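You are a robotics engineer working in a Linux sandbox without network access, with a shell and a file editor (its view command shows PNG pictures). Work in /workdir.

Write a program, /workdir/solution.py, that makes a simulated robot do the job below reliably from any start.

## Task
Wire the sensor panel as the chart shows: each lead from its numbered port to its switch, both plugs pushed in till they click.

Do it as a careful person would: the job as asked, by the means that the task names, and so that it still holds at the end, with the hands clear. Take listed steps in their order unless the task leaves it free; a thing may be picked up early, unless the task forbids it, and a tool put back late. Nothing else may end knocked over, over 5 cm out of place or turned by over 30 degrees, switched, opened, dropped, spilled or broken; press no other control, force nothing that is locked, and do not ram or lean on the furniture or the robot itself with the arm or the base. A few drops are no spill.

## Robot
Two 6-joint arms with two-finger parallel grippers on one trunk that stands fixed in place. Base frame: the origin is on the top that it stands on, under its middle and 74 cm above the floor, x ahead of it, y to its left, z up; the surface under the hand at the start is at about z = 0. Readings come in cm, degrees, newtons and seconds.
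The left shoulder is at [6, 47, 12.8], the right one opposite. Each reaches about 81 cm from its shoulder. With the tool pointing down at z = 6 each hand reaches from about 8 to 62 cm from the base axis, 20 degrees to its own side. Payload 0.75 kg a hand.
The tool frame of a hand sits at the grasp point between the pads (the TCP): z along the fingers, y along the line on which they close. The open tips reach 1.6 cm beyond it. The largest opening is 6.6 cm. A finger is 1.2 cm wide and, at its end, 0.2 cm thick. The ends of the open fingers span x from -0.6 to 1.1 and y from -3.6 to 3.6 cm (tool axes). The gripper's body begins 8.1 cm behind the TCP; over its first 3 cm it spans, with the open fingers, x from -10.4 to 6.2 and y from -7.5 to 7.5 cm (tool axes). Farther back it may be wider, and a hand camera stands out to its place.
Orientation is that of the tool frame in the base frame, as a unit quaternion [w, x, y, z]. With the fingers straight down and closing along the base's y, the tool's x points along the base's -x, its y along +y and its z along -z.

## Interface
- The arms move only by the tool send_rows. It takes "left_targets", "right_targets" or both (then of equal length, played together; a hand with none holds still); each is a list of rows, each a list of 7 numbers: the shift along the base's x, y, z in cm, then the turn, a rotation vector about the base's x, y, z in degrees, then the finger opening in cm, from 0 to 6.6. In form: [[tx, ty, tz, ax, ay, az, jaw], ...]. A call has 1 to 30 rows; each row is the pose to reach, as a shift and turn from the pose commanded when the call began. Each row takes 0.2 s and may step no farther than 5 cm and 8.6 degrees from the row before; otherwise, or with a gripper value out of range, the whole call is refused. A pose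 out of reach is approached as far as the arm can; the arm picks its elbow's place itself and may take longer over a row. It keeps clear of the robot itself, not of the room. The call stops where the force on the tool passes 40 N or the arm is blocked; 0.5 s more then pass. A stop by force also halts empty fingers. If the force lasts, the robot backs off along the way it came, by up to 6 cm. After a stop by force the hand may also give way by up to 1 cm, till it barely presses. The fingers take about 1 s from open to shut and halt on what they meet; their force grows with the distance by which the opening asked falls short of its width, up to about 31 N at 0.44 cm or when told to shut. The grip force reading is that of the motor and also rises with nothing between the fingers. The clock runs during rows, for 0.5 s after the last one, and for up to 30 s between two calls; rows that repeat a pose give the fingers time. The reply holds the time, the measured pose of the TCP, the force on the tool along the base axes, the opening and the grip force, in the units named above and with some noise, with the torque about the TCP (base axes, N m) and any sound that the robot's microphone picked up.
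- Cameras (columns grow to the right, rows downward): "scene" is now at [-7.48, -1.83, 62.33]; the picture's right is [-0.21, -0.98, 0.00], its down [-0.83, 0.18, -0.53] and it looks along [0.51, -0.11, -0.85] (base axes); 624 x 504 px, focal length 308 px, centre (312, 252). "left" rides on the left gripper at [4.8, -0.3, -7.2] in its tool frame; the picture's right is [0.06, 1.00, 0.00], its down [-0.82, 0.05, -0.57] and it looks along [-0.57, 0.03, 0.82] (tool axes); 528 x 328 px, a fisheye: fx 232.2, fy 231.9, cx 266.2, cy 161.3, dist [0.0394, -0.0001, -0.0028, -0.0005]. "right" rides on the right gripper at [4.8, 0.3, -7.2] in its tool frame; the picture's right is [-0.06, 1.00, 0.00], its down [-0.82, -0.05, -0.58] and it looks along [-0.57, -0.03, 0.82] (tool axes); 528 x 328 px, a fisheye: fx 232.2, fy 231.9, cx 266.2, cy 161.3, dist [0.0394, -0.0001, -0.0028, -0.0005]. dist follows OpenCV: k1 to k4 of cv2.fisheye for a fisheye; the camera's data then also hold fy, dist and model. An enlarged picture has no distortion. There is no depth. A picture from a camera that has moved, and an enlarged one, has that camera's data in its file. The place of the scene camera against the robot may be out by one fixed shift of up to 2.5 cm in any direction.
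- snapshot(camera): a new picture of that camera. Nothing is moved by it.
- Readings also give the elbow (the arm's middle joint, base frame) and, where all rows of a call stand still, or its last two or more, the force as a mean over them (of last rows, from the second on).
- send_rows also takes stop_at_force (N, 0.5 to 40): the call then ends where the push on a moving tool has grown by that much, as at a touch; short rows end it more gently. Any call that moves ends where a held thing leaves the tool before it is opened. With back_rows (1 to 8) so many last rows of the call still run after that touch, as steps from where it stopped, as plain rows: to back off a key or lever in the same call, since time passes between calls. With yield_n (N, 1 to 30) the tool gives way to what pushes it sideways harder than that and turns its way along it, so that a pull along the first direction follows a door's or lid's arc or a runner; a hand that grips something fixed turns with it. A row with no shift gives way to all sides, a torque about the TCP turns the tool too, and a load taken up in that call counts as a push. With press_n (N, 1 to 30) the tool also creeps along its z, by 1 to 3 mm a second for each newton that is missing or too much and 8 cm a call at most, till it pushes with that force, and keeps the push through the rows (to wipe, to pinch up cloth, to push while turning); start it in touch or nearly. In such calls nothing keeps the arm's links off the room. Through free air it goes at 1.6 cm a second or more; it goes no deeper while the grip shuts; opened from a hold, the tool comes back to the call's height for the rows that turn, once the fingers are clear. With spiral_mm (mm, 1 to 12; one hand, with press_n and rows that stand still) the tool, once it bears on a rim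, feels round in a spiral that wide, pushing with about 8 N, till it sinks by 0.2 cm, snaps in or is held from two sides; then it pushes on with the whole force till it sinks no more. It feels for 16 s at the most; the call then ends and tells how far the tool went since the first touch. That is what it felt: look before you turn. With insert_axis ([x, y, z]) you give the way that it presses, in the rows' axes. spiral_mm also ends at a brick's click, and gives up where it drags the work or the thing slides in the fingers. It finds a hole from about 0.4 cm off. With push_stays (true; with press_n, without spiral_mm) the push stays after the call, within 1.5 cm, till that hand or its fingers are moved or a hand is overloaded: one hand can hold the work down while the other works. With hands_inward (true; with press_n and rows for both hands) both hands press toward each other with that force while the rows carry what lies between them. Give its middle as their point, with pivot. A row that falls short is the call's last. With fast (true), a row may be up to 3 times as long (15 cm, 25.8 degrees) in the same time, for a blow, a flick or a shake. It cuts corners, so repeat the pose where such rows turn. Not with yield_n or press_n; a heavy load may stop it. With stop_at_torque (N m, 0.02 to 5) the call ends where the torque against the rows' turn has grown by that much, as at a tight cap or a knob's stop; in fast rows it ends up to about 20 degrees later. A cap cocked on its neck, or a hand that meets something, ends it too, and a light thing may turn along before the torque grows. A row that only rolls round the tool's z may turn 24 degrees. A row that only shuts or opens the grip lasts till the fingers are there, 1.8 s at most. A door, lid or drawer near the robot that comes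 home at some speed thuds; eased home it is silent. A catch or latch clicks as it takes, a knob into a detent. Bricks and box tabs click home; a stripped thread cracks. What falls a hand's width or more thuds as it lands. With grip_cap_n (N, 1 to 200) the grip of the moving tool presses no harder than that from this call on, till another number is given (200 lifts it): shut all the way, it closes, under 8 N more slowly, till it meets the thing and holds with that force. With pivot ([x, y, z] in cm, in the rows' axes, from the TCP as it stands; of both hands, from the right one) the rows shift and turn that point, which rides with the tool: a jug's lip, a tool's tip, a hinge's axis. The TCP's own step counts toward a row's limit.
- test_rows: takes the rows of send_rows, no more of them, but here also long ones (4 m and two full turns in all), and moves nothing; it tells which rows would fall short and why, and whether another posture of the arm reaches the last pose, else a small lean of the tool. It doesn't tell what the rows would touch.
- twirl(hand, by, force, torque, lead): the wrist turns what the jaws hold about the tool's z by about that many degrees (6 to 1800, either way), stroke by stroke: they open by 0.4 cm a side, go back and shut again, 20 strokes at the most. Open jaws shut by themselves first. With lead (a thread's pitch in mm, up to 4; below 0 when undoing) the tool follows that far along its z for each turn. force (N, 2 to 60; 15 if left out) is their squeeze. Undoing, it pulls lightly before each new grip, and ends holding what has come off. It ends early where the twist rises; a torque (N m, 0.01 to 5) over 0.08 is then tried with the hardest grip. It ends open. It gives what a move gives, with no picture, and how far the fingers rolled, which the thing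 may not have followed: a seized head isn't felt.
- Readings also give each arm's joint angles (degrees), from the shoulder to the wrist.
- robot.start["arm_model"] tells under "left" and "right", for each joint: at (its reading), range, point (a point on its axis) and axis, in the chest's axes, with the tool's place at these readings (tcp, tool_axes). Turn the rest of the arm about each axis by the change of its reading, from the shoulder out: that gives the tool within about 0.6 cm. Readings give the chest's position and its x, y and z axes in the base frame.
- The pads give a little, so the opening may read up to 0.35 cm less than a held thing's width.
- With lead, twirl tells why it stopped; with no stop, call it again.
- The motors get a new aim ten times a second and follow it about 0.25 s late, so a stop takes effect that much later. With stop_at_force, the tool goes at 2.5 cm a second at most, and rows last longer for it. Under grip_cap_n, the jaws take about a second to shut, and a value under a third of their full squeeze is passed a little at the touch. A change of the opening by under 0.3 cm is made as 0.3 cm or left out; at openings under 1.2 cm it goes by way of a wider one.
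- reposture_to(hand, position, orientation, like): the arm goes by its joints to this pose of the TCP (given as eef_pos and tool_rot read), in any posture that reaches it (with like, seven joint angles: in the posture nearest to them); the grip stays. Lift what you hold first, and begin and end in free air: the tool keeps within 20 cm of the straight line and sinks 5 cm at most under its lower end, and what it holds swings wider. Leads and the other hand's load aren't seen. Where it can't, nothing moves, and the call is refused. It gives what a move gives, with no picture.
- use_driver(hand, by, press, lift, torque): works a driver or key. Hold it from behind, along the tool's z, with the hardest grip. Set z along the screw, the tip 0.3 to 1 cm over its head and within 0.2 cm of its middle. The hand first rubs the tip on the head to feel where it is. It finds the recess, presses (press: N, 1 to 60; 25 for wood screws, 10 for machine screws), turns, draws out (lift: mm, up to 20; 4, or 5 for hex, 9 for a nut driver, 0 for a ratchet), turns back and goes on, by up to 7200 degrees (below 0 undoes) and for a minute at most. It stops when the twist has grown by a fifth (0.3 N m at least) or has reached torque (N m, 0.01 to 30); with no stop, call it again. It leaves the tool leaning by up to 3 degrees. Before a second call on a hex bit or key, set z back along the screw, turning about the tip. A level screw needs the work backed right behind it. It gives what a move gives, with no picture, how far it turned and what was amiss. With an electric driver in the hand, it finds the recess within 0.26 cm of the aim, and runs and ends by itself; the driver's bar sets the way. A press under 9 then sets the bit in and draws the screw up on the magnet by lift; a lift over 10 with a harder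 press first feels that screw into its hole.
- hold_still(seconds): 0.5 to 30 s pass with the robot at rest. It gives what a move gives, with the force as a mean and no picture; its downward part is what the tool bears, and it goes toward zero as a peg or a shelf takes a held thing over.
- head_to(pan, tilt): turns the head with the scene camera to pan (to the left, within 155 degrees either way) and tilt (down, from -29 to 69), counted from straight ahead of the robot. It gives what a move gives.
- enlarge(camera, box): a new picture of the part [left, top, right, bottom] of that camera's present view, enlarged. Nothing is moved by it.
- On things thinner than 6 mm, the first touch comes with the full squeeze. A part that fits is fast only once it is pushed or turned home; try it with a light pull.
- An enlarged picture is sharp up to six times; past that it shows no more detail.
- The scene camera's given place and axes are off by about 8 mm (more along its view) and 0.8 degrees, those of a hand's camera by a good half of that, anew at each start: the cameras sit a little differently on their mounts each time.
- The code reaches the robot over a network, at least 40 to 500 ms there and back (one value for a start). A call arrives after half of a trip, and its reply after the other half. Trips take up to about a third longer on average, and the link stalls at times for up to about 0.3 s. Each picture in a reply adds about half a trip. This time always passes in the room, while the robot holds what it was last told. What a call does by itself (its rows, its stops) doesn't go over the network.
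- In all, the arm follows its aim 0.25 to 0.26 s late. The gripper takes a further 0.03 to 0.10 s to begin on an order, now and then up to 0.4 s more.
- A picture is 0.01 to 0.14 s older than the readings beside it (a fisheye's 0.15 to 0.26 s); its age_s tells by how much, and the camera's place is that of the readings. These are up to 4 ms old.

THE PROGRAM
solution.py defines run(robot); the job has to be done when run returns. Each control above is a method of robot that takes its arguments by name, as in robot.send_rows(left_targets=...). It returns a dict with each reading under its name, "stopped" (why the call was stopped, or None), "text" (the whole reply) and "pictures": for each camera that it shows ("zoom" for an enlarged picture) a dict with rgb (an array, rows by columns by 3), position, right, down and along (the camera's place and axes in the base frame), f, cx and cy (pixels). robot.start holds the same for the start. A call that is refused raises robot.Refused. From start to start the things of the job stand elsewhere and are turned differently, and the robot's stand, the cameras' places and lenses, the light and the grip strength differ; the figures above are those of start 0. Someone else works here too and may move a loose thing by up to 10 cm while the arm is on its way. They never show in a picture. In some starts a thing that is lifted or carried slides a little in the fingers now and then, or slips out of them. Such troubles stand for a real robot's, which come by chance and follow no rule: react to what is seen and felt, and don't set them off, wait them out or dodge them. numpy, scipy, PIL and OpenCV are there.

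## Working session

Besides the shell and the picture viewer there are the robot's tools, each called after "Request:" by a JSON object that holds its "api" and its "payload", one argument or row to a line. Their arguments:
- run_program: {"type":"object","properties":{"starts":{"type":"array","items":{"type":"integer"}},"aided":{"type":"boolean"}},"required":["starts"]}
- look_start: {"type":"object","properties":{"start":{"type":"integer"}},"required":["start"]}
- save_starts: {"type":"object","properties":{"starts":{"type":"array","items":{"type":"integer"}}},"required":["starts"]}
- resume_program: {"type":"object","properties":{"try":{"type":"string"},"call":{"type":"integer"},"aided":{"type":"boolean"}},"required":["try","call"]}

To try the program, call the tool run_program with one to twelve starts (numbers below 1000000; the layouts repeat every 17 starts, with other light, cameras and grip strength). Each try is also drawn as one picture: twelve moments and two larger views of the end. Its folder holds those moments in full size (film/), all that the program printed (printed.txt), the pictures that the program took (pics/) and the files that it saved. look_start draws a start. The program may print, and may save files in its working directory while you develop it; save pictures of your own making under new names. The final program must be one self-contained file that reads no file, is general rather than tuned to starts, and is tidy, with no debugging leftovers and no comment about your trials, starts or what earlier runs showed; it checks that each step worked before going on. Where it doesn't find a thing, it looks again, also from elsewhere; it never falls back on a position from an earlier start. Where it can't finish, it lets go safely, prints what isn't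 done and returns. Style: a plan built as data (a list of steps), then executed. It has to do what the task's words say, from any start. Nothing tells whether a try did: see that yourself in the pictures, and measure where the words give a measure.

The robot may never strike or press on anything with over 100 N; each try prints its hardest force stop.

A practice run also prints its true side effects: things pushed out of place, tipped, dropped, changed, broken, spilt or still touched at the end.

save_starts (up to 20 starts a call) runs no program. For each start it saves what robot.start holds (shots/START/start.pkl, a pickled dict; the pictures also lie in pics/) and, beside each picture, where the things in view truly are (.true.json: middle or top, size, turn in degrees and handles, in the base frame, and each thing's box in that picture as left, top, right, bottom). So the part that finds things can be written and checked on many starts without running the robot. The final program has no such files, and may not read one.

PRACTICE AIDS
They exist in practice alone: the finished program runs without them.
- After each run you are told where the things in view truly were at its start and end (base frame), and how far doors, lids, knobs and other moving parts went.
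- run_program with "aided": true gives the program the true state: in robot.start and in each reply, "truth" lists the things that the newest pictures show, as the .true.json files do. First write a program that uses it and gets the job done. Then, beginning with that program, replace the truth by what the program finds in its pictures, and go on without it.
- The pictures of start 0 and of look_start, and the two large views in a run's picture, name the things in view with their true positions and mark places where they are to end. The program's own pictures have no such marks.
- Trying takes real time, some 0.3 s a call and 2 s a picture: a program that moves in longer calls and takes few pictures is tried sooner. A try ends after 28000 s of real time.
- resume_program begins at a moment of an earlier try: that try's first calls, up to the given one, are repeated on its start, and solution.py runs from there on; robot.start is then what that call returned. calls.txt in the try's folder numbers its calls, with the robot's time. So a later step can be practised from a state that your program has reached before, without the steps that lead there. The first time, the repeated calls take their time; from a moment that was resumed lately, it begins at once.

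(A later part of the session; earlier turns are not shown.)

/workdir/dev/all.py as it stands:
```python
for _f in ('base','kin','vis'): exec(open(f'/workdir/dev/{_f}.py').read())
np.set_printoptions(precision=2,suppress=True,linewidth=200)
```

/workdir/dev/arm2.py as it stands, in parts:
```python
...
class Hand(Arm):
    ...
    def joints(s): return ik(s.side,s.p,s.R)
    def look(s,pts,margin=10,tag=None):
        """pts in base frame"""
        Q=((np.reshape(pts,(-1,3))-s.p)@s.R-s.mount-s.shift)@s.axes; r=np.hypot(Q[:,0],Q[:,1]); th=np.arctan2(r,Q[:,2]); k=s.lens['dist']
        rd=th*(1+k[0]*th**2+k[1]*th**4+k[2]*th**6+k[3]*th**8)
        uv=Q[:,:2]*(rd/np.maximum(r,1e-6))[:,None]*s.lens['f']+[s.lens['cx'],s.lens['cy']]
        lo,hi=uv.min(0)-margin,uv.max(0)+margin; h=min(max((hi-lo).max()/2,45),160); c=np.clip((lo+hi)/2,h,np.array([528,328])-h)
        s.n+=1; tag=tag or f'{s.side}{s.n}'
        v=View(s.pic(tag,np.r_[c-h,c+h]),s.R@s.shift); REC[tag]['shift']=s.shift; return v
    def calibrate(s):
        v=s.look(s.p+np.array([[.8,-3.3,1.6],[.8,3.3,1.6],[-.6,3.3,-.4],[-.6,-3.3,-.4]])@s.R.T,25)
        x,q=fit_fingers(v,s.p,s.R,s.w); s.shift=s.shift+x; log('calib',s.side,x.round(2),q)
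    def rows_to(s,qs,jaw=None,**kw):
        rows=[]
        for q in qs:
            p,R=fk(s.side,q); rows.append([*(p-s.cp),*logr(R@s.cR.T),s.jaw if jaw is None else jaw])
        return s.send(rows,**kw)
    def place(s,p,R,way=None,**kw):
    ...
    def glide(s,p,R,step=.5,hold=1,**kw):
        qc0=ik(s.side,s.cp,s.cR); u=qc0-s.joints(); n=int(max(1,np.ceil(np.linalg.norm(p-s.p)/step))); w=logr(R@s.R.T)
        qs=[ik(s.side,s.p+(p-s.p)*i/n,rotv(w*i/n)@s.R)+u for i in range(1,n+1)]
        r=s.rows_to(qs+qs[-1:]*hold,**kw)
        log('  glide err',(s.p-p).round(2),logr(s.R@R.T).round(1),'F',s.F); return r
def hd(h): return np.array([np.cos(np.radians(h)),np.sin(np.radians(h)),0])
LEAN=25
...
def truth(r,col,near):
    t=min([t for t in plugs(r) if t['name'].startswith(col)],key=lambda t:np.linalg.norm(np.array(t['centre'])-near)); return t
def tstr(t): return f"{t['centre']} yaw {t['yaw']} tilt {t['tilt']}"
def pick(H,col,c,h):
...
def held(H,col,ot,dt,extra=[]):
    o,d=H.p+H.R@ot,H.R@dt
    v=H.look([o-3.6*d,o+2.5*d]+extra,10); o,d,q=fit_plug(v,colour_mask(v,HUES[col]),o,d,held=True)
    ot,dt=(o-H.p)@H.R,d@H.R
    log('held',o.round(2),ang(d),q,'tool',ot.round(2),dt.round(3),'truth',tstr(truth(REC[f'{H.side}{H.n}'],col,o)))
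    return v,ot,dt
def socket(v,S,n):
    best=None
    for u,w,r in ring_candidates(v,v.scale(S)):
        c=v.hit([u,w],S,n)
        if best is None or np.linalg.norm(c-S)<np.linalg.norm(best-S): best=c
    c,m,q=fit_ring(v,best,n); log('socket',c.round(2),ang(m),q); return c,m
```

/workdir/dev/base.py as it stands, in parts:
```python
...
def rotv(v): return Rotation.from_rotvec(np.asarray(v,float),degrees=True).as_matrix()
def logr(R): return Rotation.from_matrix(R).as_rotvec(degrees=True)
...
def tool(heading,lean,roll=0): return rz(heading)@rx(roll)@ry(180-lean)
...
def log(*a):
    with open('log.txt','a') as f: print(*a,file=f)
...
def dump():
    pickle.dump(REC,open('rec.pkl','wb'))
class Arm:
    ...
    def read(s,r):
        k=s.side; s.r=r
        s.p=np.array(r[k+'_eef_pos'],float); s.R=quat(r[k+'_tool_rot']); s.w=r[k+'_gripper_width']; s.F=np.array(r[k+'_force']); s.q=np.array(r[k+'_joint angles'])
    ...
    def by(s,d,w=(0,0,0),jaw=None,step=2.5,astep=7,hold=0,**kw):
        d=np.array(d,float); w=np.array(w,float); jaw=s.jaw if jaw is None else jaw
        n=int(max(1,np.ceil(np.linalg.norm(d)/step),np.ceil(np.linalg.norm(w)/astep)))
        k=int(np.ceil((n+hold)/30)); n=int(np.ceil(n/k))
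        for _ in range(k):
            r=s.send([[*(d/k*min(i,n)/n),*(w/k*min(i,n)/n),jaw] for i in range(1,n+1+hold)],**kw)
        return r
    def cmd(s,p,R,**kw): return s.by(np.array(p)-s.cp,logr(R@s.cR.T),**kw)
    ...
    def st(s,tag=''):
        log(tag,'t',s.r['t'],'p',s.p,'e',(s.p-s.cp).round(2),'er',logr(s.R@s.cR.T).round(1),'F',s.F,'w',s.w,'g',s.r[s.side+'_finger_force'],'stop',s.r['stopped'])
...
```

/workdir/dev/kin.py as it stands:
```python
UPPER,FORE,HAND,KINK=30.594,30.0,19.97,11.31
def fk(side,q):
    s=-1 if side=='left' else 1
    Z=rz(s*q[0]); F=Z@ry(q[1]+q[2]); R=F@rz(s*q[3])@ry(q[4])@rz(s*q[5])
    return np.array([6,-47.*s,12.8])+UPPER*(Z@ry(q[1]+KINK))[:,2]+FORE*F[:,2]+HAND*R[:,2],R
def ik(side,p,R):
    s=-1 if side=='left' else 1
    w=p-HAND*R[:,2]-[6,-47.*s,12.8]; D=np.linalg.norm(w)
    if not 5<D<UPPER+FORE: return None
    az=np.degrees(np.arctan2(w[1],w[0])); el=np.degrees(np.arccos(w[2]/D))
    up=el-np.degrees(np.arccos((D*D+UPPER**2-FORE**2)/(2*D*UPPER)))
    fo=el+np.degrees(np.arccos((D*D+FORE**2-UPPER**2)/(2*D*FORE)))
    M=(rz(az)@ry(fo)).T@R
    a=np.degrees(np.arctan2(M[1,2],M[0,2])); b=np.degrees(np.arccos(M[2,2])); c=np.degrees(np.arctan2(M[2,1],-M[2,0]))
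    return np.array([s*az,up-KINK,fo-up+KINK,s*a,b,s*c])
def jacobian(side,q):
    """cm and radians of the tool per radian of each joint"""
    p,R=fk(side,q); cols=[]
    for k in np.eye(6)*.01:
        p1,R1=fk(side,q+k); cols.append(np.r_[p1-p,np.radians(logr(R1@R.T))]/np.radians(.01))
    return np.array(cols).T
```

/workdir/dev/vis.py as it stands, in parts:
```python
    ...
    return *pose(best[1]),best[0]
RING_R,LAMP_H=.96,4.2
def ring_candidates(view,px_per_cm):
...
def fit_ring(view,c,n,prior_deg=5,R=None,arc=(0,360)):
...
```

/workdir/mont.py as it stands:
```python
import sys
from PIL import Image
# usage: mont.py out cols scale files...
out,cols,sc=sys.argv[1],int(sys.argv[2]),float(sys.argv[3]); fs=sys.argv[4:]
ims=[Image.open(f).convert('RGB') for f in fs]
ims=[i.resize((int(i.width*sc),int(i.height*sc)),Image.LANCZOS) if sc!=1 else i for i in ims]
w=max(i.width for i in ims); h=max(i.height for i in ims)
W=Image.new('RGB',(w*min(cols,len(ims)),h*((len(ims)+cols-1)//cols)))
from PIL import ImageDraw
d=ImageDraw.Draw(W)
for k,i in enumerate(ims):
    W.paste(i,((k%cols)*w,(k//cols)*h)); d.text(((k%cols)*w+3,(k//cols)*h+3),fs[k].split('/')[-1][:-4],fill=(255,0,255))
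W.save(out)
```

Request:
{"api": "run_program", "payload": {
  "starts": [0],
  "aided": true
}}

```text
start 0: the program crashed; ended at 54 s after 40 calls; force stops 0; side effects: sensor orange lead a is still touched; picture: runs/010_start0/film.png
truly, at the start (base frame, cm): orange lead middle [31.7, 1.1, 0.4]; orange plug middle [31.0, 25.5, 0.7], turned 3.0 degrees; orange plug middle [31.8, -23.3, 0.7], turned 173.0 degrees; green lead middle [33.5, -15.9, 0.4]; green plug middle [35.5, 8.3, 0.7], turned 167.0 degrees; green plug middle [33.7, -40.3, 0.7], turned 1.0 degrees; yellow lead middle [11.3, -6.5, 0.3]; yellow plug middle [14.0, 17.8, 0.7], turned -3.0 degrees; yellow plug middle [8.3, -30.9, 0.7], turned 170.0 degrees; purple lead middle [25.6, -20.5, 0.3]; purple plug middle [27.1, 3.9, 0.7], turned 0.0 degrees; purple plug middle [23.8, -45.0, 0.7], turned 173.0 degrees; blue lead middle [19.4, -1.1, 0.3]; blue plug middle [20.3, 23.4, 0.7], turned 175.0 degrees; blue plug middle [18.8, -25.6, 0.7], turned 2.0 degrees; wiring chart middle [57.8, -16.1, 17.3], turned -93.0 degrees
truly, at the end (base frame, cm): orange lead middle [28.4, -4.7, 3.6]; orange plug middle [37.2, 7.1, 6.5], turned -160.0 degrees; orange plug middle [33.3, -26.1, 0.8], turned -169.0 degrees; green lead middle [32.5, -17.7, 0.5]; green plug middle [31.8, 6.6, 0.8], turned 173.0 degrees; green plug middle [35.1, -41.9, 0.7], turned 2.0 degrees; yellow lead middle [11.3, -6.5, 0.3]; yellow plug middle [14.0, 17.8, 0.7], turned -3.0 degrees; yellow plug middle [8.3, -30.9, 0.7], turned 170.0 degrees; purple lead middle [24.0, -22.6, 0.3]; purple plug middle [19.3, 1.4, 0.8], turned 133.0 degrees; purple plug middle [23.9, -46.8, 0.7], turned 81.0 degrees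; blue lead middle [19.0, -1.1, 0.3]; blue plug middle [20.1, 23.3, 0.7], turned 117.0 degrees; blue plug middle [18.7, -25.6, 0.7], turned 138.0 degrees; wiring chart middle [57.8, -16.1, 17.3], turned -93.0 degrees
Traceback (most recent call last):
  File "solution.py", line 314, in run
    r=L.rows_to([(qc+q0)/2,qc,qc]); log('F',F,'depth',(L.p-p0).round(2),logr(L.R@R.T).round(1),'F',L.F,'corr',corr.round(1),extra(r),tstr(truth(r,'orange',S)))
  File "solution.py", line 234, in rows_to
    return s.send(rows,**kw)
           ~~~~~~^^^^^^^^^^^
  File "solution.py", line 27, in send
    r=s.robot.send_rows(**{s.side+'_targets':rows},**kw); s.read(r)
Refused: row 1 steps farther than a row can; nothing moved
```

```bash
cd /workdir; cut -c1-250 $(ls -d runs/* | tail -1)/log.txt
```

```text
calib left [-0.68  0.23 -0.1 ] 1.0
  place err [-0.28  0.21 -0.8 ] [0.5 0.8 0.2] u [-0.35 -0.06  0.8  -0.08 -1.73  0.02] sig [-1  1  1 -1 -1  1] F [ 1.  -1.   2.8]
plug [30.44 25.96  0.95] [90.5 -0.7] 0.7909100522367526
  place err [-0.03  0.03 -0.05] [ 0.2 -0.3 -0.1] u [-0.51 -0.05  0.61  0.2  -1.59 -0.29] sig [-1  1  1 -1 -1  1] F [ 0.3 -0.5  2. ]
plug [30.42 26.03  0.9 ] [90.5 -0.5] 0.8157678448013511
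  place err [ 0.06 -0.08 -0.01] [-0.1  0.3 -0. ] u [-0.38 -0.24  0.94 -0.05 -1.76  0.07] sig [-1  1  1 -1 -1  1] F [ 0.3 -1.7  2.2]
  glide err [-0.01  0.06  0.03] [-0.2  0.1 -0.1] F [ 1.  -1.7  2.4]
down t 14.1 p [30.42 24.79  2.1 ] e [-0.14 -0.07  0.39] er [ 0.8  0.5 -0.2] F [ 1.  -1.7  2.4] w 3.2 g 0.1 stop None
plug [30.47 26.03  0.91] [90.6 -0.5] 0.7941074269426887 tool [-0.62 -0.06  1.6 ]
shut t 15.8 p [30.44 24.82  2.08] e [-0.12 -0.04  0.37] er [ 1.   0.5 -0.2] F [ 0.8 -1.2  4.4] w 1.29 g 30.8 stop None
plug [30.3  26.04  0.92] [90.9 -0.3] 0.7243532872168839 tool [-0.62  0.13  1.57] [-0.903  0.01   0.429]
lift t 17.8 p [30.27 25.18  9.03] e [-0.29  0.32 -0.68] er [ 2.2  1.3 -0.1] F [ 1.1 -0.7 -3.4] w 1.29 g 30.6 stop None
held [30.09 26.43  7.93] [91.   1.1] 0.757418064007743 tool [-0.63  0.15  1.54] [-0.905  0.01   0.424] truth [30.6, 25.9, 7.8] yaw 11.0 tilt 92
  place err [ 0.18  0.26 -0.99] [ 0.8  0.  -0.3] u [-0.56  0.2  -0.99  1.48 -0.47 -0.95] sig [-1  1 -1  1 -1 -1] F [-3.   5.8 -0.4]
held [34.14  7.59  4.14] [ 0.5 -0.2] 0.8341370221340672 tool [-0.74  0.03  1.63] [-0.905  0.013  0.425] truth [33.8, 7.1, 4.0] yaw -81.0 tilt 92
socket [39.54  7.6   4.74] [ 0.7 -2.1] 1.0
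tip-S [-3.18  0.02 -0.61]
  place err [ 0.02 -0.07  0.07] [-0.4  0.3  0.1] u [-0.39  0.26 -0.85  0.93 -0.35 -0.71] sig [-1  1 -1  1 -1 -1] F [-2.5  5.4  1.9]
held [34.79  7.48  4.86] [ 0.7 -2.5] 0.8543052603792941 tool [-0.69  0.02  1.63] [-0.905  0.011  0.426] truth [34.5, 7.0, 4.8] yaw -94.0 tilt 89
socket [39.49  7.53  4.76] [ 0.6 -2.2] 1.0
tip-S [-2.49 -0.02  0.01]
  place err [ 0.03 -0.03 -0.09] [ 0.3 -0.  -0.1] u [-0.43  0.   -0.61  1.03 -0.56 -0.58] sig [-1  1 -1  1 -1 -1] F [-1.7  2.3  1.1]
held [36.35  7.49  4.74] [ 0.5 -2. ] 0.8585271432797095 tool [-0.72  0.02  1.67] [-0.905  0.012  0.424] truth [36.0, 7.0, 4.6] yaw -92.0 tilt 90
half [39.52  7.52  4.81] 1.0
tip-S [-0.95 -0.01 -0.15]
  place err [-0.   -0.    0.01] [-0.2 -0.   0. ] u [-0.41  0.11 -0.77  1.01 -0.33 -0.66] sig [-1  1 -1  1 -1 -1] F [-3.   6.9  0.9]
held [36.68  7.48  4.89] [ 0.5 -2. ] 0.8429448898892853 tool [-0.7   0.01  1.67] [-0.906  0.01   0.423] truth [36.3, 7.0, 4.8] yaw -92.0 tilt 90
half [39.5   7.52  4.81] 1.0
tip-S [-0.6  -0.02  0.01]
  glide err [-0.62 -0.23 -0.1 ] [-0.   0.2 -0.4] F [-6.2  7.2  0.5]
in t 35.0 p [35.66  7.26  6.04] e [-0.88  0.1  -0.34] er [ 1.  -0.1 -0.5] F [-6.2  7.2  0.5] w 1.29 g 30.9 stop None
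depth [-0.32 -0.23 -0.1 ]
held [36.96  7.29  4.8 ] [ 0.2 -2.3] 0.8516689804690879 tool [-0.72  0.03  1.65] [-0.905  0.011  0.425] truth [36.6, 6.8, 4.7] yaw -94.0 tilt 89
F 0 depth [-0.32 -0.24 -0.1 ] [-0.2  0.2 -0.3] F [ 0.1 -2.2  0.7] corr [-0.  -0.2  0.2 -0.2  0.   0.3] [] [36.6, 6.8, 4.7] yaw -94.0 tilt 89
F 0 depth [-0.32 -0.2  -0.11] [-0.1  0.2 -0.2] F [-0.3 -0.6 -1.4] corr [-0.  -0.4  0.4 -0.4  0.1  0.5] [] [36.6, 6.8, 4.7] yaw -94.0 tilt 89
F 2 depth [-0.32 -0.19 -0.11] [0.  0.1 0. ] F [-1.5 -5.3 -0.7] corr [-0.  -0.5  0.6 -0.5  0.1  0.7] [] [36.6, 6.9, 4.7] yaw -92.0 tilt 90
F 4 depth [-0.33 -0.07 -0.22] [ 0.4 -0.4 -0.4] F [-2.7 -6.5 -1.3] corr [-0.1 -0.7  0.9 -0.6  0.   0.7] [] [36.6, 7.0, 4.6] yaw -90.0 tilt 90
F 6 depth [-0.33 -0.06 -0.23] [ 0.5 -0.5 -0.5] F [-6.8 -6.  -1.8] corr [-0.2 -0.9  0.9 -0.3  0.1  0.6] [] [36.6, 7.0, 4.6] yaw -91.0 tilt 90
F 8 depth [-0.32 -0.05 -0.22] [ 0.5 -0.5 -0.6] F [-7.5 -7.9 -3.1] corr [-0.3 -1.1  0.8  0.1  0.2  0.5] [] [36.6, 7.0, 4.6] yaw -91.0 tilt 90
F 10 depth [-0.32 -0.05 -0.22] [ 0.5 -0.5 -0.5] F [-8.4 -9.1 -1.8] corr [-0.4 -1.2  0.8  0.5  0.3  0.5] [] [36.6, 7.0, 4.6] yaw -92.0 tilt 90
F 12 depth [-0.32 -0.02 -0.2 ] [ 0.6 -0.5 -0.7] F [-12.   -5.7  -5.8] corr [-0.5 -1.4  0.7  0.9  0.4  0.4] [] [36.6, 7.0, 4.6] yaw -93.0 tilt 90
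F 14 depth [-0.33 -0.02 -0.17] [ 0.7 -0.5 -0.9] F [-14.8  -8.8  -4.5] corr [-0.7 -1.5  0.7  1.3  0.4  0.4] [] [36.6, 7.0, 4.6] yaw -96.0 tilt 89
F 16 depth [-0.28 -0.03 -0.  ] [ 0.4 -0.5 -0.6] F [-16.1  -9.5  -3.5] corr [-0.8 -1.6  0.6  1.7  0.5  0.6] [] [36.6, 7.0, 4.8] yaw -107.0 tilt 87
STOP stopped in row 3 (left hand): the arm was blocked; the commanded pose is now the measured one
F 18 depth [-0.3  -0.05  0.07] [ 0.2 -0.6 -0.7] F [ 0.  -1.2  0. ] corr [-0.9 -1.6  0.6  2.   0.5  0.6] ['stops so far: 1', 'stopped in row 3 (left hand): the arm was blocked; the commanded pose is now the measured one'] [36.6, 7.0, 4.8] yaw -111.0 t
STOP stopped in row 3 (left hand): the arm was blocked; the commanded pose is now the measured one
F 20 depth [ 0.07 -0.01  0.8 ] [-0.5 -1.1 -0.6] F [0.2 0.8 1.3] corr [-1.  -1.6  0.5  2.3  0.6  0.7] ['stops so far: 2', 'stopped in row 3 (left hand): the arm was blocked; the commanded pose is now the measured one'] [36.7, 7.0, 5.4] yaw -145.0 tilt
STOP stopped in row 3 (left hand): the arm was blocked; the commanded pose is now the measured one
F 22 depth [1.63 0.1  1.68] [-1.5 -2.2  0. ] F [-0.9  1.1  1.3] corr [-1.1 -1.   0.2  2.8  0.8  0.6] ['stops so far: 3', 'stopped in row 3 (left hand): the arm was blocked; the commanded pose is now the measured one'] [37.2, 7.1, 6.5] yaw -160.0 tilt
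```

```bash
cd /workdir; python3 - <<'E'
exec(open('dev/all.py').read())
R=pickle.load(open('runs/010_start0/rec.pkl','rb'))
for m in R['moves'][-18:]:
    print(m['r']['t'],(m['cp']-m['p']).round(2),logr(m['cR']@m['R'].T).round(1),(ik('left',m['cp'],m['cR'])-ik('left',m['p'],m['R'])).round(1),m['r'].get('left_mean force'),m['r']['left_moment'])
print(ik('left',m['p'],m['R']))
E
ls runs/010_start0/pics/*.png; cd runs/010_start0/pics; python3 ../../../mont.py ../../../v/a.png 3 0.8 $(ls *zoom.png | tail -3)
```

```text
24.8 [ 0.27 -0.45  0.19] [-1.3  0.8  0.2] [-0.6  0.2 -1.   1.5 -0.5 -1. ] None [0.07, -0.06, 0.0]
27.6 [ 0.26 -0.39  0.15] [-0.9  0.4  0. ] [-0.4  0.3 -0.9  0.9 -0.3 -0.7] None [0.2, -0.03, 0.06]
30.3 [ 0.24 -0.34  0.23] [-1.2  0.4  0.1] [-0.4  0.  -0.6  1.  -0.6 -0.6] None [0.18, 0.05, 0.03]
32.7 [ 0.25 -0.34  0.23] [-1.1  0.4  0.1] [-0.4  0.1 -0.8  1.  -0.3 -0.7] None [-0.01, -0.08, -0.03]
35.0 [ 0.88 -0.1   0.34] [-1.   0.1  0.5] [-1.1  0.3 -1.2  0.9 -0.3 -1. ] None [-0.06, -0.08, -0.01]
36.9 [0.45 0.02 0.38] [-0.9  0.   0.6] [-0.6 -0.3 -0.4  0.5 -0.2 -0.3] None [0.08, 0.1, 0.07]
38.2 [0.45 0.1  0.44] [-0.9 -0.1  0.7] [-0.7 -0.4 -0.2  0.4 -0.2 -0.1] None [-0.2, -0.01, -0.06]
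39.5 [1.15 0.57 0.64] [-0.8 -0.7  0.9] [-1.4 -0.7 -0.  -0.3 -0.4 -0.2] None [-0.11, 0.15, -0.04]
40.9 [1.84 0.92 0.96] [-1.1 -0.9  1.7] [-2.4 -0.9 -0.3 -0.3 -0.4 -0.4] None [0.06, 0.22, 0.07]
42.2 [2.51 1.35 1.23] [-1.1 -1.2  2.4] [-3.2 -1.1 -0.5 -0.5 -0.3 -0.5] None [-0.1, 0.3, -0.01]
43.6 [3.18 1.78 1.49] [-1.2 -1.6  3.1] [-4.  -1.2 -0.6 -0.8 -0.3 -0.5] None [-0.06, 0.4, 0.0]
44.9 [3.86 2.23 1.75] [-1.3 -2.   3.7] [-4.9 -1.4 -0.7 -1.1 -0.3 -0.7] None [0.05, 0.35, 0.13]
46.3 [4.52 2.66 1.99] [-1.5 -2.4  4.6] [-5.7 -1.6 -0.9 -1.4 -0.4 -0.5] None [-0.27, 0.25, -0.1]
47.6 [5.19 3.11 2.22] [-1.7 -2.9  5.5] [-6.6 -1.7 -1.  -1.7 -0.4 -0.2] None [-0.01, 0.3, -0.12]
48.9 [5.78 3.59 2.29] [-1.6 -3.3  6.1] [-7.3 -1.7 -1.1 -2.1 -0.4 -0.2] None [0.04, 0.51, 0.08]
50.4 [0. 0. 0.] [0. 0. 0.] [0. 0. 0. 0. 0. 0.] None [0.14, 0.08, 0.05]
52.0 [0. 0. 0.] [0. 0. 0.] [0. 0. 0. 0. 0. 0.] None [0.15, 0.08, 0.05]
53.7 [0. 0. 0.] [0. 0. 0.] [0. 0. 0. 0. 0. 0.] None [-0.03, -0.03, -0.03]
[ 59.36  24.1   89.19 -25.81  54.88  72.42]
runs/010_start0/pics/000_left.png
runs/010_start0/pics/000_right.png
runs/010_start0/pics/000_scene.png
runs/010_start0/pics/001_zoom.png
runs/010_start0/pics/006_zoom.png
runs/010_start0/pics/008_zoom.png
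runs/010_start0/pics/012_zoom.png
runs/010_start0/pics/014_zoom.png
runs/010_start0/pics/017_zoom.png
runs/010_start0/pics/022_zoom.png
runs/010_start0/pics/024_zoom.png
runs/010_start0/pics/027_zoom.png
runs/010_start0/pics/029_zoom.png
runs/010_start0/pics/032_zoom.png
```

View /workdir/v/a.png

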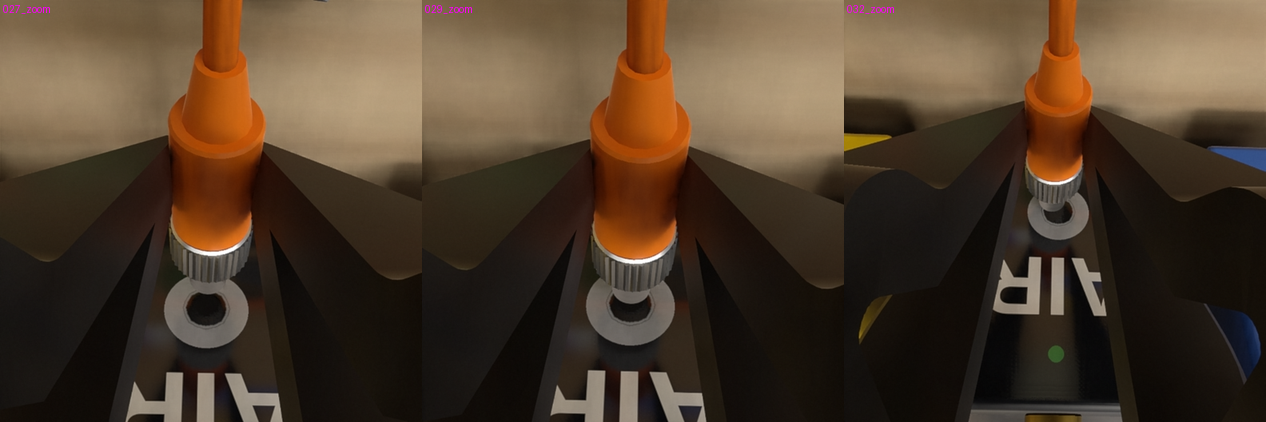

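```bash
cd /workdir; sed -i 's/^RING_R,LAMP_H=.96/RING_R,LAMP_H=.9365/' dev/vis.py
cat > dev/e5.py <<'E'
K=np.array([1.1,2.5,4.1,.45,1.25,.18])
def extra(r): return [l for l in r['text'].split('\n') if not l.startswith(('left','right','t:','chest','head'))]
def run(robot):
  try:
    L=Hand(robot,'left'); L.calibrate()
    ot,dt=pick(L,'orange',np.array([31,25.5,.7]),93)
    v,ot,dt=held(L,'orange',ot,dt)
    S=np.array([39.3,7.3,4.8]); n=hd(0); R=tool(0,LEAN)
    L.cmd(S-8*n+[0,0,7],R); L.cmd(S-7.5*n+[0,0,1.8],R); L.sig=None
    L.place(S-7*n+[0,0,1.8],R,way=n)
    way=hd(0)
    for i,gap in enumerate((2.5,1,.5,.4,.3,.3,.3,.3)):
        v,ot,dt=held(L,'orange',ot,dt,[S+[0,0,2]])
        if i<2: S,n=socket(v,S,n)
        else: S,m,q=fit_ring(v,S,n,.1,arc=(0,181)); log('half',S.round(2),q)
        d=L.R@dt; ax=np.cross(d,n); R=rotv(np.degrees(ax))@L.R if i<2 else R
        tip=L.p+L.R@(ot+2.22*dt); log('tip-S',(tip-S).round(2))
        if i>2 and np.linalg.norm((tip-S)[1:])<.04: break
        L.place(S-gap*way-R@(ot+2.22*dt),R)
    n=way
    p0=L.p+(S-tip); R=L.R; u0=ik('left',L.cp,L.cR)-L.joints()
    for s in (0,.2,.4,.6):
        L.glide(p0+n*s,R,step=.15); log('depth',(L.p-p0).round(2))
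        if (L.p-p0)@n<s-.15: break
    v,ot,dt=held(L,'orange',ot,dt,[S+[0,0,3]])
    corr=np.zeros(6); arm=R@(ot-1.3*dt)
    for F in (2,4,6,8,10,12,14,16,18,20):
        s=(L.p-p0)@n; ql=ik('left',p0+s*n,R); corr-=.3*(L.joints()-ql)
        ff=jacobian('left',ql).T@np.r_[F*n,np.cross(arm,F*n)]/100/K
        qc=ik('left',p0+(s+.2)*n,R)+u0+ff+corr; q0=ik('left',L.cp,L.cR)
        r=L.rows_to([(qc+q0)/2,qc,qc]); log('F',F,'depth',(L.p-p0).round(2),logr(L.R@R.T).round(1),'F',L.F,'corr',corr.round(1),extra(r),tstr(truth(r,'orange',S)))
        if 'click' in r['text'] or r['stopped']: break
    v,ot,dt=held(L,'orange',ot,dt,[S+[0,0,3]])
    qc=L.joints()+u0*.5; q0=ik('left',L.cp,L.cR); L.rows_to([q0+(qc-q0)*t for t in (.25,.5,.75,1,1)]); L.st('relax')
    v,ot,dt=held(L,'orange',ot,dt,[S+[0,0,5]])
    L.by([0,0,0],jaw=2.4); L.by(-n*1+[0,0,4]); L.st('off')
    L.look([S-4*n,S+[0,0,5]]); L.by([-8,15,15]); z=robot.enlarge(camera='scene',box=[170,170,290,270])
  finally: dump()
E
./mk base.py kin.py vis.py arm2.py e5.py
```

```text
(no output)
```

Request:
{"api": "run_program", "payload": {
  "starts": [0],
  "aided": true
}}

```text
start 0: the program ran to its end; ended at 68 s after 52 calls; force stops 0; side effects: none; picture: runs/011_start0/film.png
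truly, at the start (base frame, cm): orange lead middle [31.7, 1.1, 0.4]; orange plug middle [31.0, 25.5, 0.7], turned 3.0 degrees; orange plug middle [31.8, -23.3, 0.7], turned 173.0 degrees; green lead middle [33.5, -15.9, 0.4]; green plug middle [35.5, 8.3, 0.7], turned 167.0 degrees; green plug middle [33.7, -40.3, 0.7], turned 1.0 degrees; yellow lead middle [11.3, -6.5, 0.3]; yellow plug middle [14.0, 17.8, 0.7], turned -3.0 degrees; yellow plug middle [8.3, -30.9, 0.7], turned 170.0 degrees; purple lead middle [25.6, -20.5, 0.3]; purple plug middle [27.1, 3.9, 0.7], turned 0.0 degrees; purple plug middle [23.8, -45.0, 0.7], turned 173.0 degrees; blue lead middle [19.4, -1.1, 0.3]; blue plug middle [20.3, 23.4, 0.7], turned 175.0 degrees; blue plug middle [18.8, -25.6, 0.7], turned 2.0 degrees; wiring chart middle [57.8, -16.1, 17.3], turned -93.0 degrees
truly, at the end (base frame, cm): orange lead middle [28.1, -4.8, 1.9]; orange plug middle [37.8, 7.0, 5.0], turned -90.0 degrees; orange plug middle [32.7, -26.4, 0.8], turned -177.0 degrees; green lead middle [32.6, -16.8, 0.4]; green plug middle [34.6, 7.2, 0.7], turned -5.0 degrees; green plug middle [34.0, -41.1, 0.7], turned 174.0 degrees; yellow lead middle [11.3, -6.5, 0.3]; yellow plug middle [14.0, 17.8, 0.7], turned -3.0 degrees; yellow plug middle [8.3, -30.9, 0.7], turned 170.0 degrees; purple lead middle [23.4, -22.1, 0.4]; purple plug middle [21.7, 2.4, 0.7], turned -175.0 degrees; purple plug middle [22.7, -46.5, 0.7], turned -5.0 degrees; blue lead middle [19.4, -1.1, 0.3]; blue plug middle [20.1, 23.4, 0.7], turned 146.0 degrees; blue plug middle [18.7, -25.6, 0.7], turned 68.0 degrees; wiring chart middle [57.8, -16.1, 17.3], turned -93.0 degrees
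```

```bash
cd /workdir; cut -c1-250 $(ls -d runs/* | tail -1)/log.txt | tail -n +14;  cd $(ls -d runs/* | tail -1)/pics; python3 ../../../mont.py ../../../v/a.png 3 0.8 $(ls *zoom.png | tail -6)
```

```text
  place err [ 0.18  0.16 -0.98] [ 0.3  0.3 -0.2] u [-0.5   0.12 -0.89  1.11 -0.33 -0.94] sig [-1  1 -1  1 -1 -1] F [-2.2  7.1  0.3]
held [33.77  7.49  4.46] [ 0.4 -0.9] 0.8334204143092154 tool [-0.68  0.03  1.59] [-0.902  0.01   0.432] truth [33.4, 7.0, 4.4] yaw -85.0 tilt 91
socket [39.19  7.59  4.87] [ 0.8 -2.2] 1.0
tip-S [-3.21 -0.08 -0.44]
  place err [-0.01  0.04  0.07] [-0.1  0.1  0.2] u [-0.45  0.25 -0.93  0.98 -0.4  -1.03] sig [-1  1 -1  1 -1 -1] F [-2.1  4.6  0.2]
held [34.49  7.6   5.02] [ 0.9 -2.2] 0.8217047045227539 tool [-0.7   0.02  1.6 ] [-0.903  0.008  0.43 ] truth [34.1, 7.1, 4.9] yaw -92.0 tilt 90
socket [39.18  7.54  4.9 ] [ 0.6 -2.1] 1.0
tip-S [-2.47  0.09  0.03]
  place err [-0.   -0.04 -0.11] [ 0.3  0.2 -0.4] u [-0.43  0.02 -0.71  0.77 -0.52 -0.46] sig [-1  1 -1  1 -1 -1] F [-2.5  4.1  0.4]
held [35.95  7.46  4.89] [ 0.3 -2.3] 0.8266145885621713 tool [-0.7   0.01  1.58] [-0.903  0.01   0.43 ] truth [35.6, 7.0, 4.8] yaw -93.0 tilt 89
half [39.22  7.52  4.96] 1.0
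tip-S [-1.05 -0.05 -0.15]
  place err [0.14 0.03 0.12] [-0.5 -0.5  0.3] u [-0.37  0.27 -1.03  1.3  -0.02 -1.21] sig [-1  1 -1  1 -1 -1] F [-2.6  3.9  1.2]
held [36.65  7.54  5.16] [ 0.9 -1.6] 0.8410989345501146 tool [-0.7   0.03  1.59] [-0.902  0.008  0.431] truth [36.3, 7.0, 5.1] yaw -89.0 tilt 90
half [39.22  7.51  4.98] 1.0
tip-S [-0.35  0.06  0.12]
  place err [-0.12 -0.06 -0.08] [ 0.3  0.4 -0.1] u [-0.45  0.01 -0.65  0.86 -0.52 -0.76] sig [-1  1 -1  1 -1 -1] F [-2.3  3.5  1.2]
held [36.49  7.44  4.95] [ 0.4 -2.5] 0.8505603637958674 tool [-0.71  0.03  1.61] [-0.903  0.007  0.43 ] truth [36.1, 7.0, 4.9] yaw -94.0 tilt 89
half [39.25  7.51  4.98] 1.0
tip-S [-0.54 -0.05 -0.12]
  place err [-0.    0.07  0.05] [-0.2 -0.3  0.1] u [-0.48  0.26 -1.03  1.18 -0.21 -1.22] sig [-1  1 -1  1 -1 -1] F [-3.2  5.2  0.4]
held [36.7   7.52  5.09] [ 0.6 -1.9] 0.8452196325703335 tool [-0.67 -0.    1.62] [-0.902  0.006  0.431] truth [36.4, 7.0, 5.0] yaw -91.0 tilt 90
half [39.24  7.5   4.95] 1.0
tip-S [-0.32  0.04  0.07]
  place err [ 0.01  0.03 -0.06] [ 0.1  0.4 -0.2] u [-0.31  0.16 -0.88  0.66 -0.35 -0.57] sig [-1  1 -1  1 -1 -1] F [-3.3  6.2  1. ]
held [36.75  7.52  4.97] [ 0.2 -2.5] 0.8409563184871558 tool [-0.71  0.    1.62] [-0.903  0.005  0.43 ] truth [36.4, 7.0, 4.9] yaw -94.0 tilt 89
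half [39.25  7.51  4.97] 1.0
tip-S [-0.28  0.02 -0.1 ]
  place err [-0.14 -0.02  0.02] [ 0.1 -0.3 -0. ] u [-0.59  0.26 -1.1   1.06 -0.34 -1.02] sig [-1  1 -1  1 -1 -1] F [-3.6  5.4  0.2]
held [36.59  7.49  5.09] [ 0.3 -1.8] 0.8365403978620164 tool [-0.7   0.02  1.6 ] [-0.903  0.004  0.429] truth [36.2, 7.0, 5.0] yaw -91.0 tilt 90
half [39.24  7.51  4.96] 1.0
tip-S [-0.43 -0.01  0.07]
  place err [0.08 0.01 0.03] [ 0.1  0.2 -0. ] u [-0.43  0.18 -0.83  0.77 -0.55 -0.58] sig [-1  1 -1  1 -1 -1] F [-3.7  5.7  1.6]
  glide err [-0.17 -0.11  0.03] [-0.2  0.1  0.1] F [-7.6  9.7  1.6]
depth [-0.17 -0.11  0.03]
held [37.02  7.41  5.02] [ 0.4 -2.5] 0.8561174914886507 tool [-0.67  0.03  1.59] [-0.902  0.005  0.431] truth [36.7, 6.9, 4.9] yaw -94.0 tilt 89
F 2 depth [-0.17 -0.12  0.03] [-0.3  0.1  0.2] F [-9.7  9.4  2.9] corr [ 0.  -0.   0.1 -0.1  0.   0. ] [] [36.7, 6.9, 4.9] yaw -94.0 tilt 89
F 4 depth [ 0.09 -0.06  0.01] [ 0.  -0.5 -0.2] F [-7.4  4.5  0.3] corr [ 0.  -0.   0.1 -0.1  0.  -0. ] [] [37.0, 7.0, 4.9] yaw -84.0 tilt 91
F 6 depth [ 0.32  0.   -0.  ] [ 0.3 -0.6 -1. ] F [-10.2   5.5  -0.3] corr [-0.1 -0.   0.1  0.   0.1 -0.1] [] [37.2, 7.0, 4.9] yaw -85.0 tilt 91
F 8 depth [ 0.43 -0.01 -0.01] [ 0.3 -0.6 -0.8] F [-15.    9.4  -0.9] corr [-0.1  0.  -0.1  0.3  0.2 -0. ] [] [37.3, 7.0, 4.9] yaw -84.0 tilt 91
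F 10 depth [ 0.5  -0.02 -0.01] [ 0.6 -0.6 -0.5] F [-18.    6.8   1. ] corr [-0.2  0.  -0.2  0.5  0.3  0. ] [] [37.4, 7.0, 4.9] yaw -84.0 tilt 91
F 12 depth [ 0.92 -0.01  0.01] [ 0.3 -0.9 -0.5] F [-21.    6.7  -2.7] corr [-0.3  0.  -0.2  0.8  0.3 -0.1] ['heard: snap'] [37.8, 7.0, 5.0] yaw -87.0 tilt 91
F 14 depth [ 0.94 -0.05  0.01] [ 0.4 -0.9 -0.6] F [-27.   11.   -0.1] corr [-0.4  0.  -0.3  1.2  0.4 -0.2] [] [37.8, 7.0, 5.0] yaw -87.0 tilt 91
F 16 depth [ 0.96 -0.08  0.05] [ 0.7 -0.7 -0.6] F [-29.5  10.8   1.2] corr [-0.5  0.1 -0.4  1.5  0.5 -0.3] [] [37.8, 7.0, 5.0] yaw -89.0 tilt 90
STOP stopped in row 3 (left hand): the arm was blocked; the commanded pose is now the measured one
F 18 depth [ 0.97 -0.06  0.08] [ 0.7 -0.7 -0.4] F [ 0.1 -0.6  1.6] corr [-0.6 -0.  -0.4  1.9  0.4 -0.4] ['stops so far: 1', 'stopped in row 3 (left hand): the arm was blocked; the commanded pose is now the measured one'] [37.8, 7.0, 5.0] yaw -89.0 ti
held [38.11  7.48  5.11] [ 0.5 -1.8] 0.8232772709320161 tool [-0.62  0.04  1.54] [-0.901  0.015  0.434] truth [37.8, 7.0, 5.0] yaw -89.0 tilt 90
relax t 61.4 p [36.92  7.43  6.28] e [-0.19  0.19 -0.11] er [0.6 0.2 0.1] F [-3.2  5.   1.6] w 1.29 g 31.1 stop None
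held [38.12  7.47  5.11] [ 0.6 -2. ] 0.8368164237939426 tool [-0.63  0.02  1.56] [-0.901  0.014  0.434] truth [37.8, 7.0, 5.0] yaw -90.0 tilt 90
off t 64.8 p [36.21  7.4   9.33] e [ 0.1   0.16 -1.06] er [ 1.2  0.6 -0.1] F [ 0.  -0.6 -4.7] w 2.41 g 0.0 stop None
```

View /workdir/v/a.png

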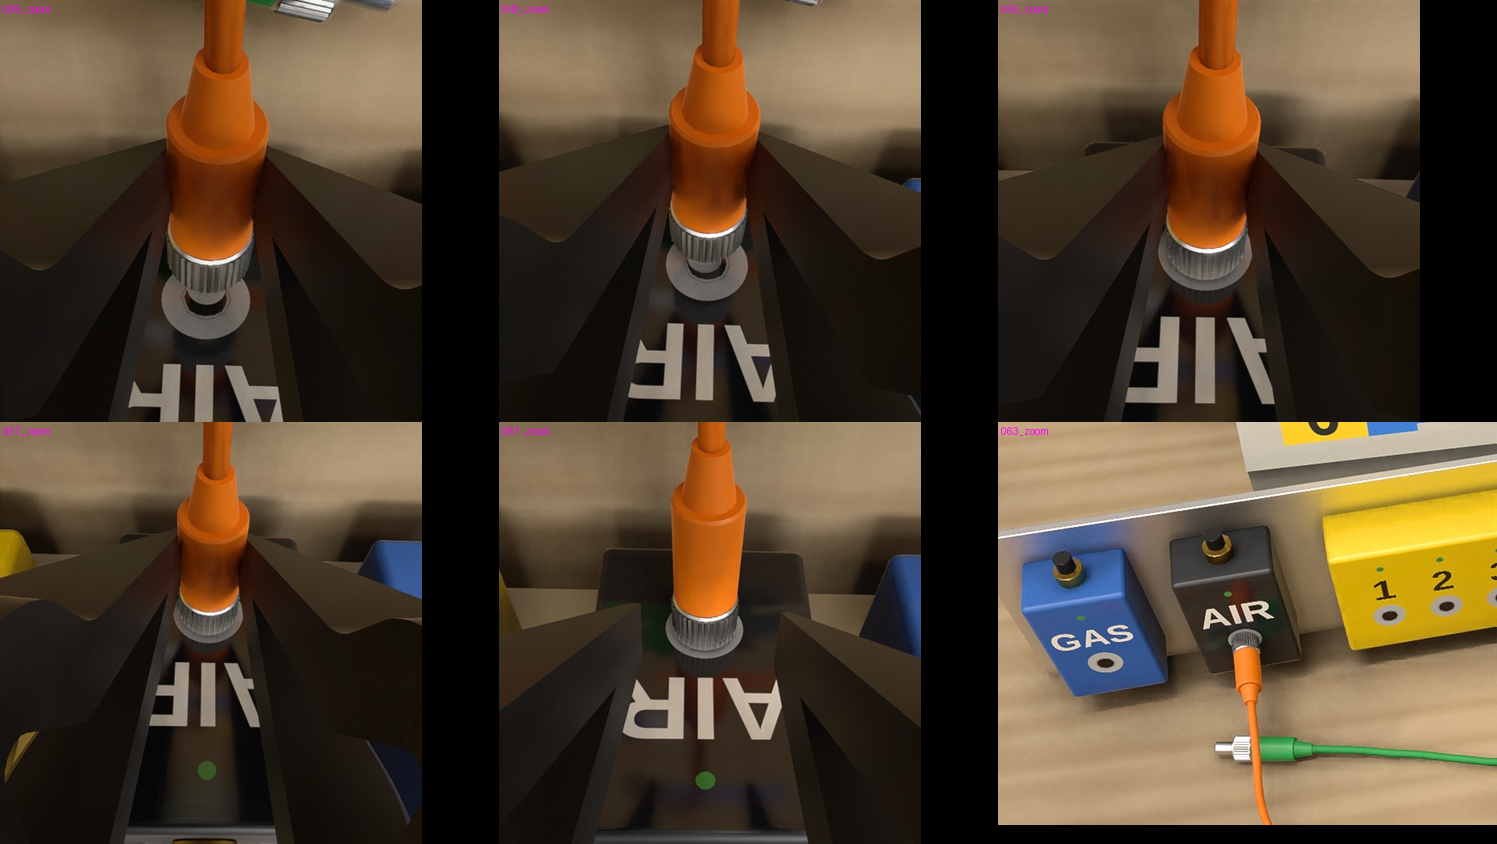

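```bash
cd /workdir; cat > dev/e6.py <<'E'
K=np.array([1.1,2.5,4.1,.45,1.25,.18])
def extra(r): return [l for l in r['text'].split('\n') if not l.startswith(('left','right','t:','chest','head'))]
def run(robot):
  try:
    L=Hand(robot,'left'); L.calibrate()
    ot,dt=pick(L,'orange',np.array([31,25.5,.7]),93)
    S=np.array([39.3,7.3,4.8]); n=hd(0); R=tool(0,LEAN)
    L.cmd(S-8*n+[0,0,7],R); L.cmd(S-7.5*n+[0,0,1.8],R); L.sig=None
    L.place(S-9*n+[0,0,1.8],R,way=n)
    for step,k in ((.15,8),(.3,6)):
        L.place(S-9*n+[0,0,1.8],R); qc=ik('left',L.cp,L.cR); p0=L.p.copy(); R0=L.R; q0=L.joints()
        for i in range(1,k+1):
            dq=ik('left',p0+n*step*i,R0)-q0; L.rows_to([qc+dq]*2); log('creep',step,(L.p-p0-n*step*i).round(2),'dq',dq.round(2),'lag',(dq+q0-L.joints()).round(2))
    way=hd(0)
    L.place(S-7*n+[0,0,1.8],R)
    for i,gap in enumerate((2.5,1,.5)):
        v,ot,dt=held(L,'orange',ot,dt,[S+[0,0,2]])
        if i<2: S,n=socket(v,S,n)
        else: S,m,q=fit_ring(v,S,n,.1,arc=(0,181)); log('half',S.round(2),q)
        d=L.R@dt; ax=np.cross(d,n); R=rotv(np.degrees(ax))@L.R if i<2 else R
        tip=L.p+L.R@(ot+2.22*dt); log('tip-S',(tip-S).round(2))
        L.place(S-gap*way-R@(ot+2.22*dt)+[0,.1,-.15],R)
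    v,ot,dt=held(L,'orange',ot,dt,[S+[0,0,2]]); tip=L.p+L.R@(ot+2.22*dt); log('tip-S',(tip-S).round(2))
    r=L.by([0,0,0],hold=9,press_n=16,spiral_mm=4,insert_axis=[1,0,0]); L.st('spiral'); log(extra(r),tstr(truth(r,'orange',S)))
    v,ot,dt=held(L,'orange',ot,dt,[S+[0,0,5]])
    L.by([0,0,0],jaw=2.4); L.st('open'); L.by(-n*1+[0,0,4]); L.st('off')
    L.look([S-4*n,S+[0,0,5]]); L.by([-8,15,15])
  finally: dump()
E
./mk base.py kin.py vis.py arm2.py e6.py
```

```text
(no output)
```

Request:
{"api": "run_program", "payload": {
  "starts": [0],
  "aided": true
}}

```text
start 0: the program ran to its end; ended at 72 s after 46 calls; force stops 0; side effects: none; picture: runs/012_start0/film.png
truly, at the start (base frame, cm): orange lead middle [31.7, 1.1, 0.4]; orange plug middle [31.0, 25.5, 0.7], turned 3.0 degrees; orange plug middle [31.8, -23.3, 0.7], turned 173.0 degrees; green lead middle [33.5, -15.9, 0.4]; green plug middle [35.5, 8.3, 0.7], turned 167.0 degrees; green plug middle [33.7, -40.3, 0.7], turned 1.0 degrees; yellow lead middle [11.3, -6.5, 0.3]; yellow plug middle [14.0, 17.8, 0.7], turned -3.0 degrees; yellow plug middle [8.3, -30.9, 0.7], turned 170.0 degrees; purple lead middle [25.6, -20.5, 0.3]; purple plug middle [27.1, 3.9, 0.7], turned 0.0 degrees; purple plug middle [23.8, -45.0, 0.7], turned 173.0 degrees; blue lead middle [19.4, -1.1, 0.3]; blue plug middle [20.3, 23.4, 0.7], turned 175.0 degrees; blue plug middle [18.8, -25.6, 0.7], turned 2.0 degrees; wiring chart middle [57.8, -16.1, 17.3], turned -93.0 degrees
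truly, at the end (base frame, cm): orange lead middle [29.4, -4.4, 1.0]; orange plug middle [37.6, 9.6, 1.0], turned -108.0 degrees; orange plug middle [36.3, -24.9, 0.8], turned -173.0 degrees; green lead middle [35.3, -15.6, 0.4]; green plug middle [34.1, 8.6, 0.8], turned 176.0 degrees; green plug middle [38.0, -39.8, 0.8], turned 3.0 degrees; yellow lead middle [11.3, -6.5, 0.3]; yellow plug middle [14.0, 17.8, 0.7], turned -3.0 degrees; yellow plug middle [8.3, -30.9, 0.7], turned 170.0 degrees; purple lead middle [24.4, -21.0, 0.4]; purple plug middle [25.2, 3.5, 0.7], turned 177.0 degrees; purple plug middle [22.9, -45.5, 0.8], turned -1.0 degrees; blue lead middle [19.4, -1.1, 0.3]; blue plug middle [20.3, 23.4, 0.7], turned 175.0 degrees; blue plug middle [18.8, -25.6, 0.7], turned 2.0 degrees; wiring chart middle [57.8, -16.1, 17.3], turned -93.0 degrees
```

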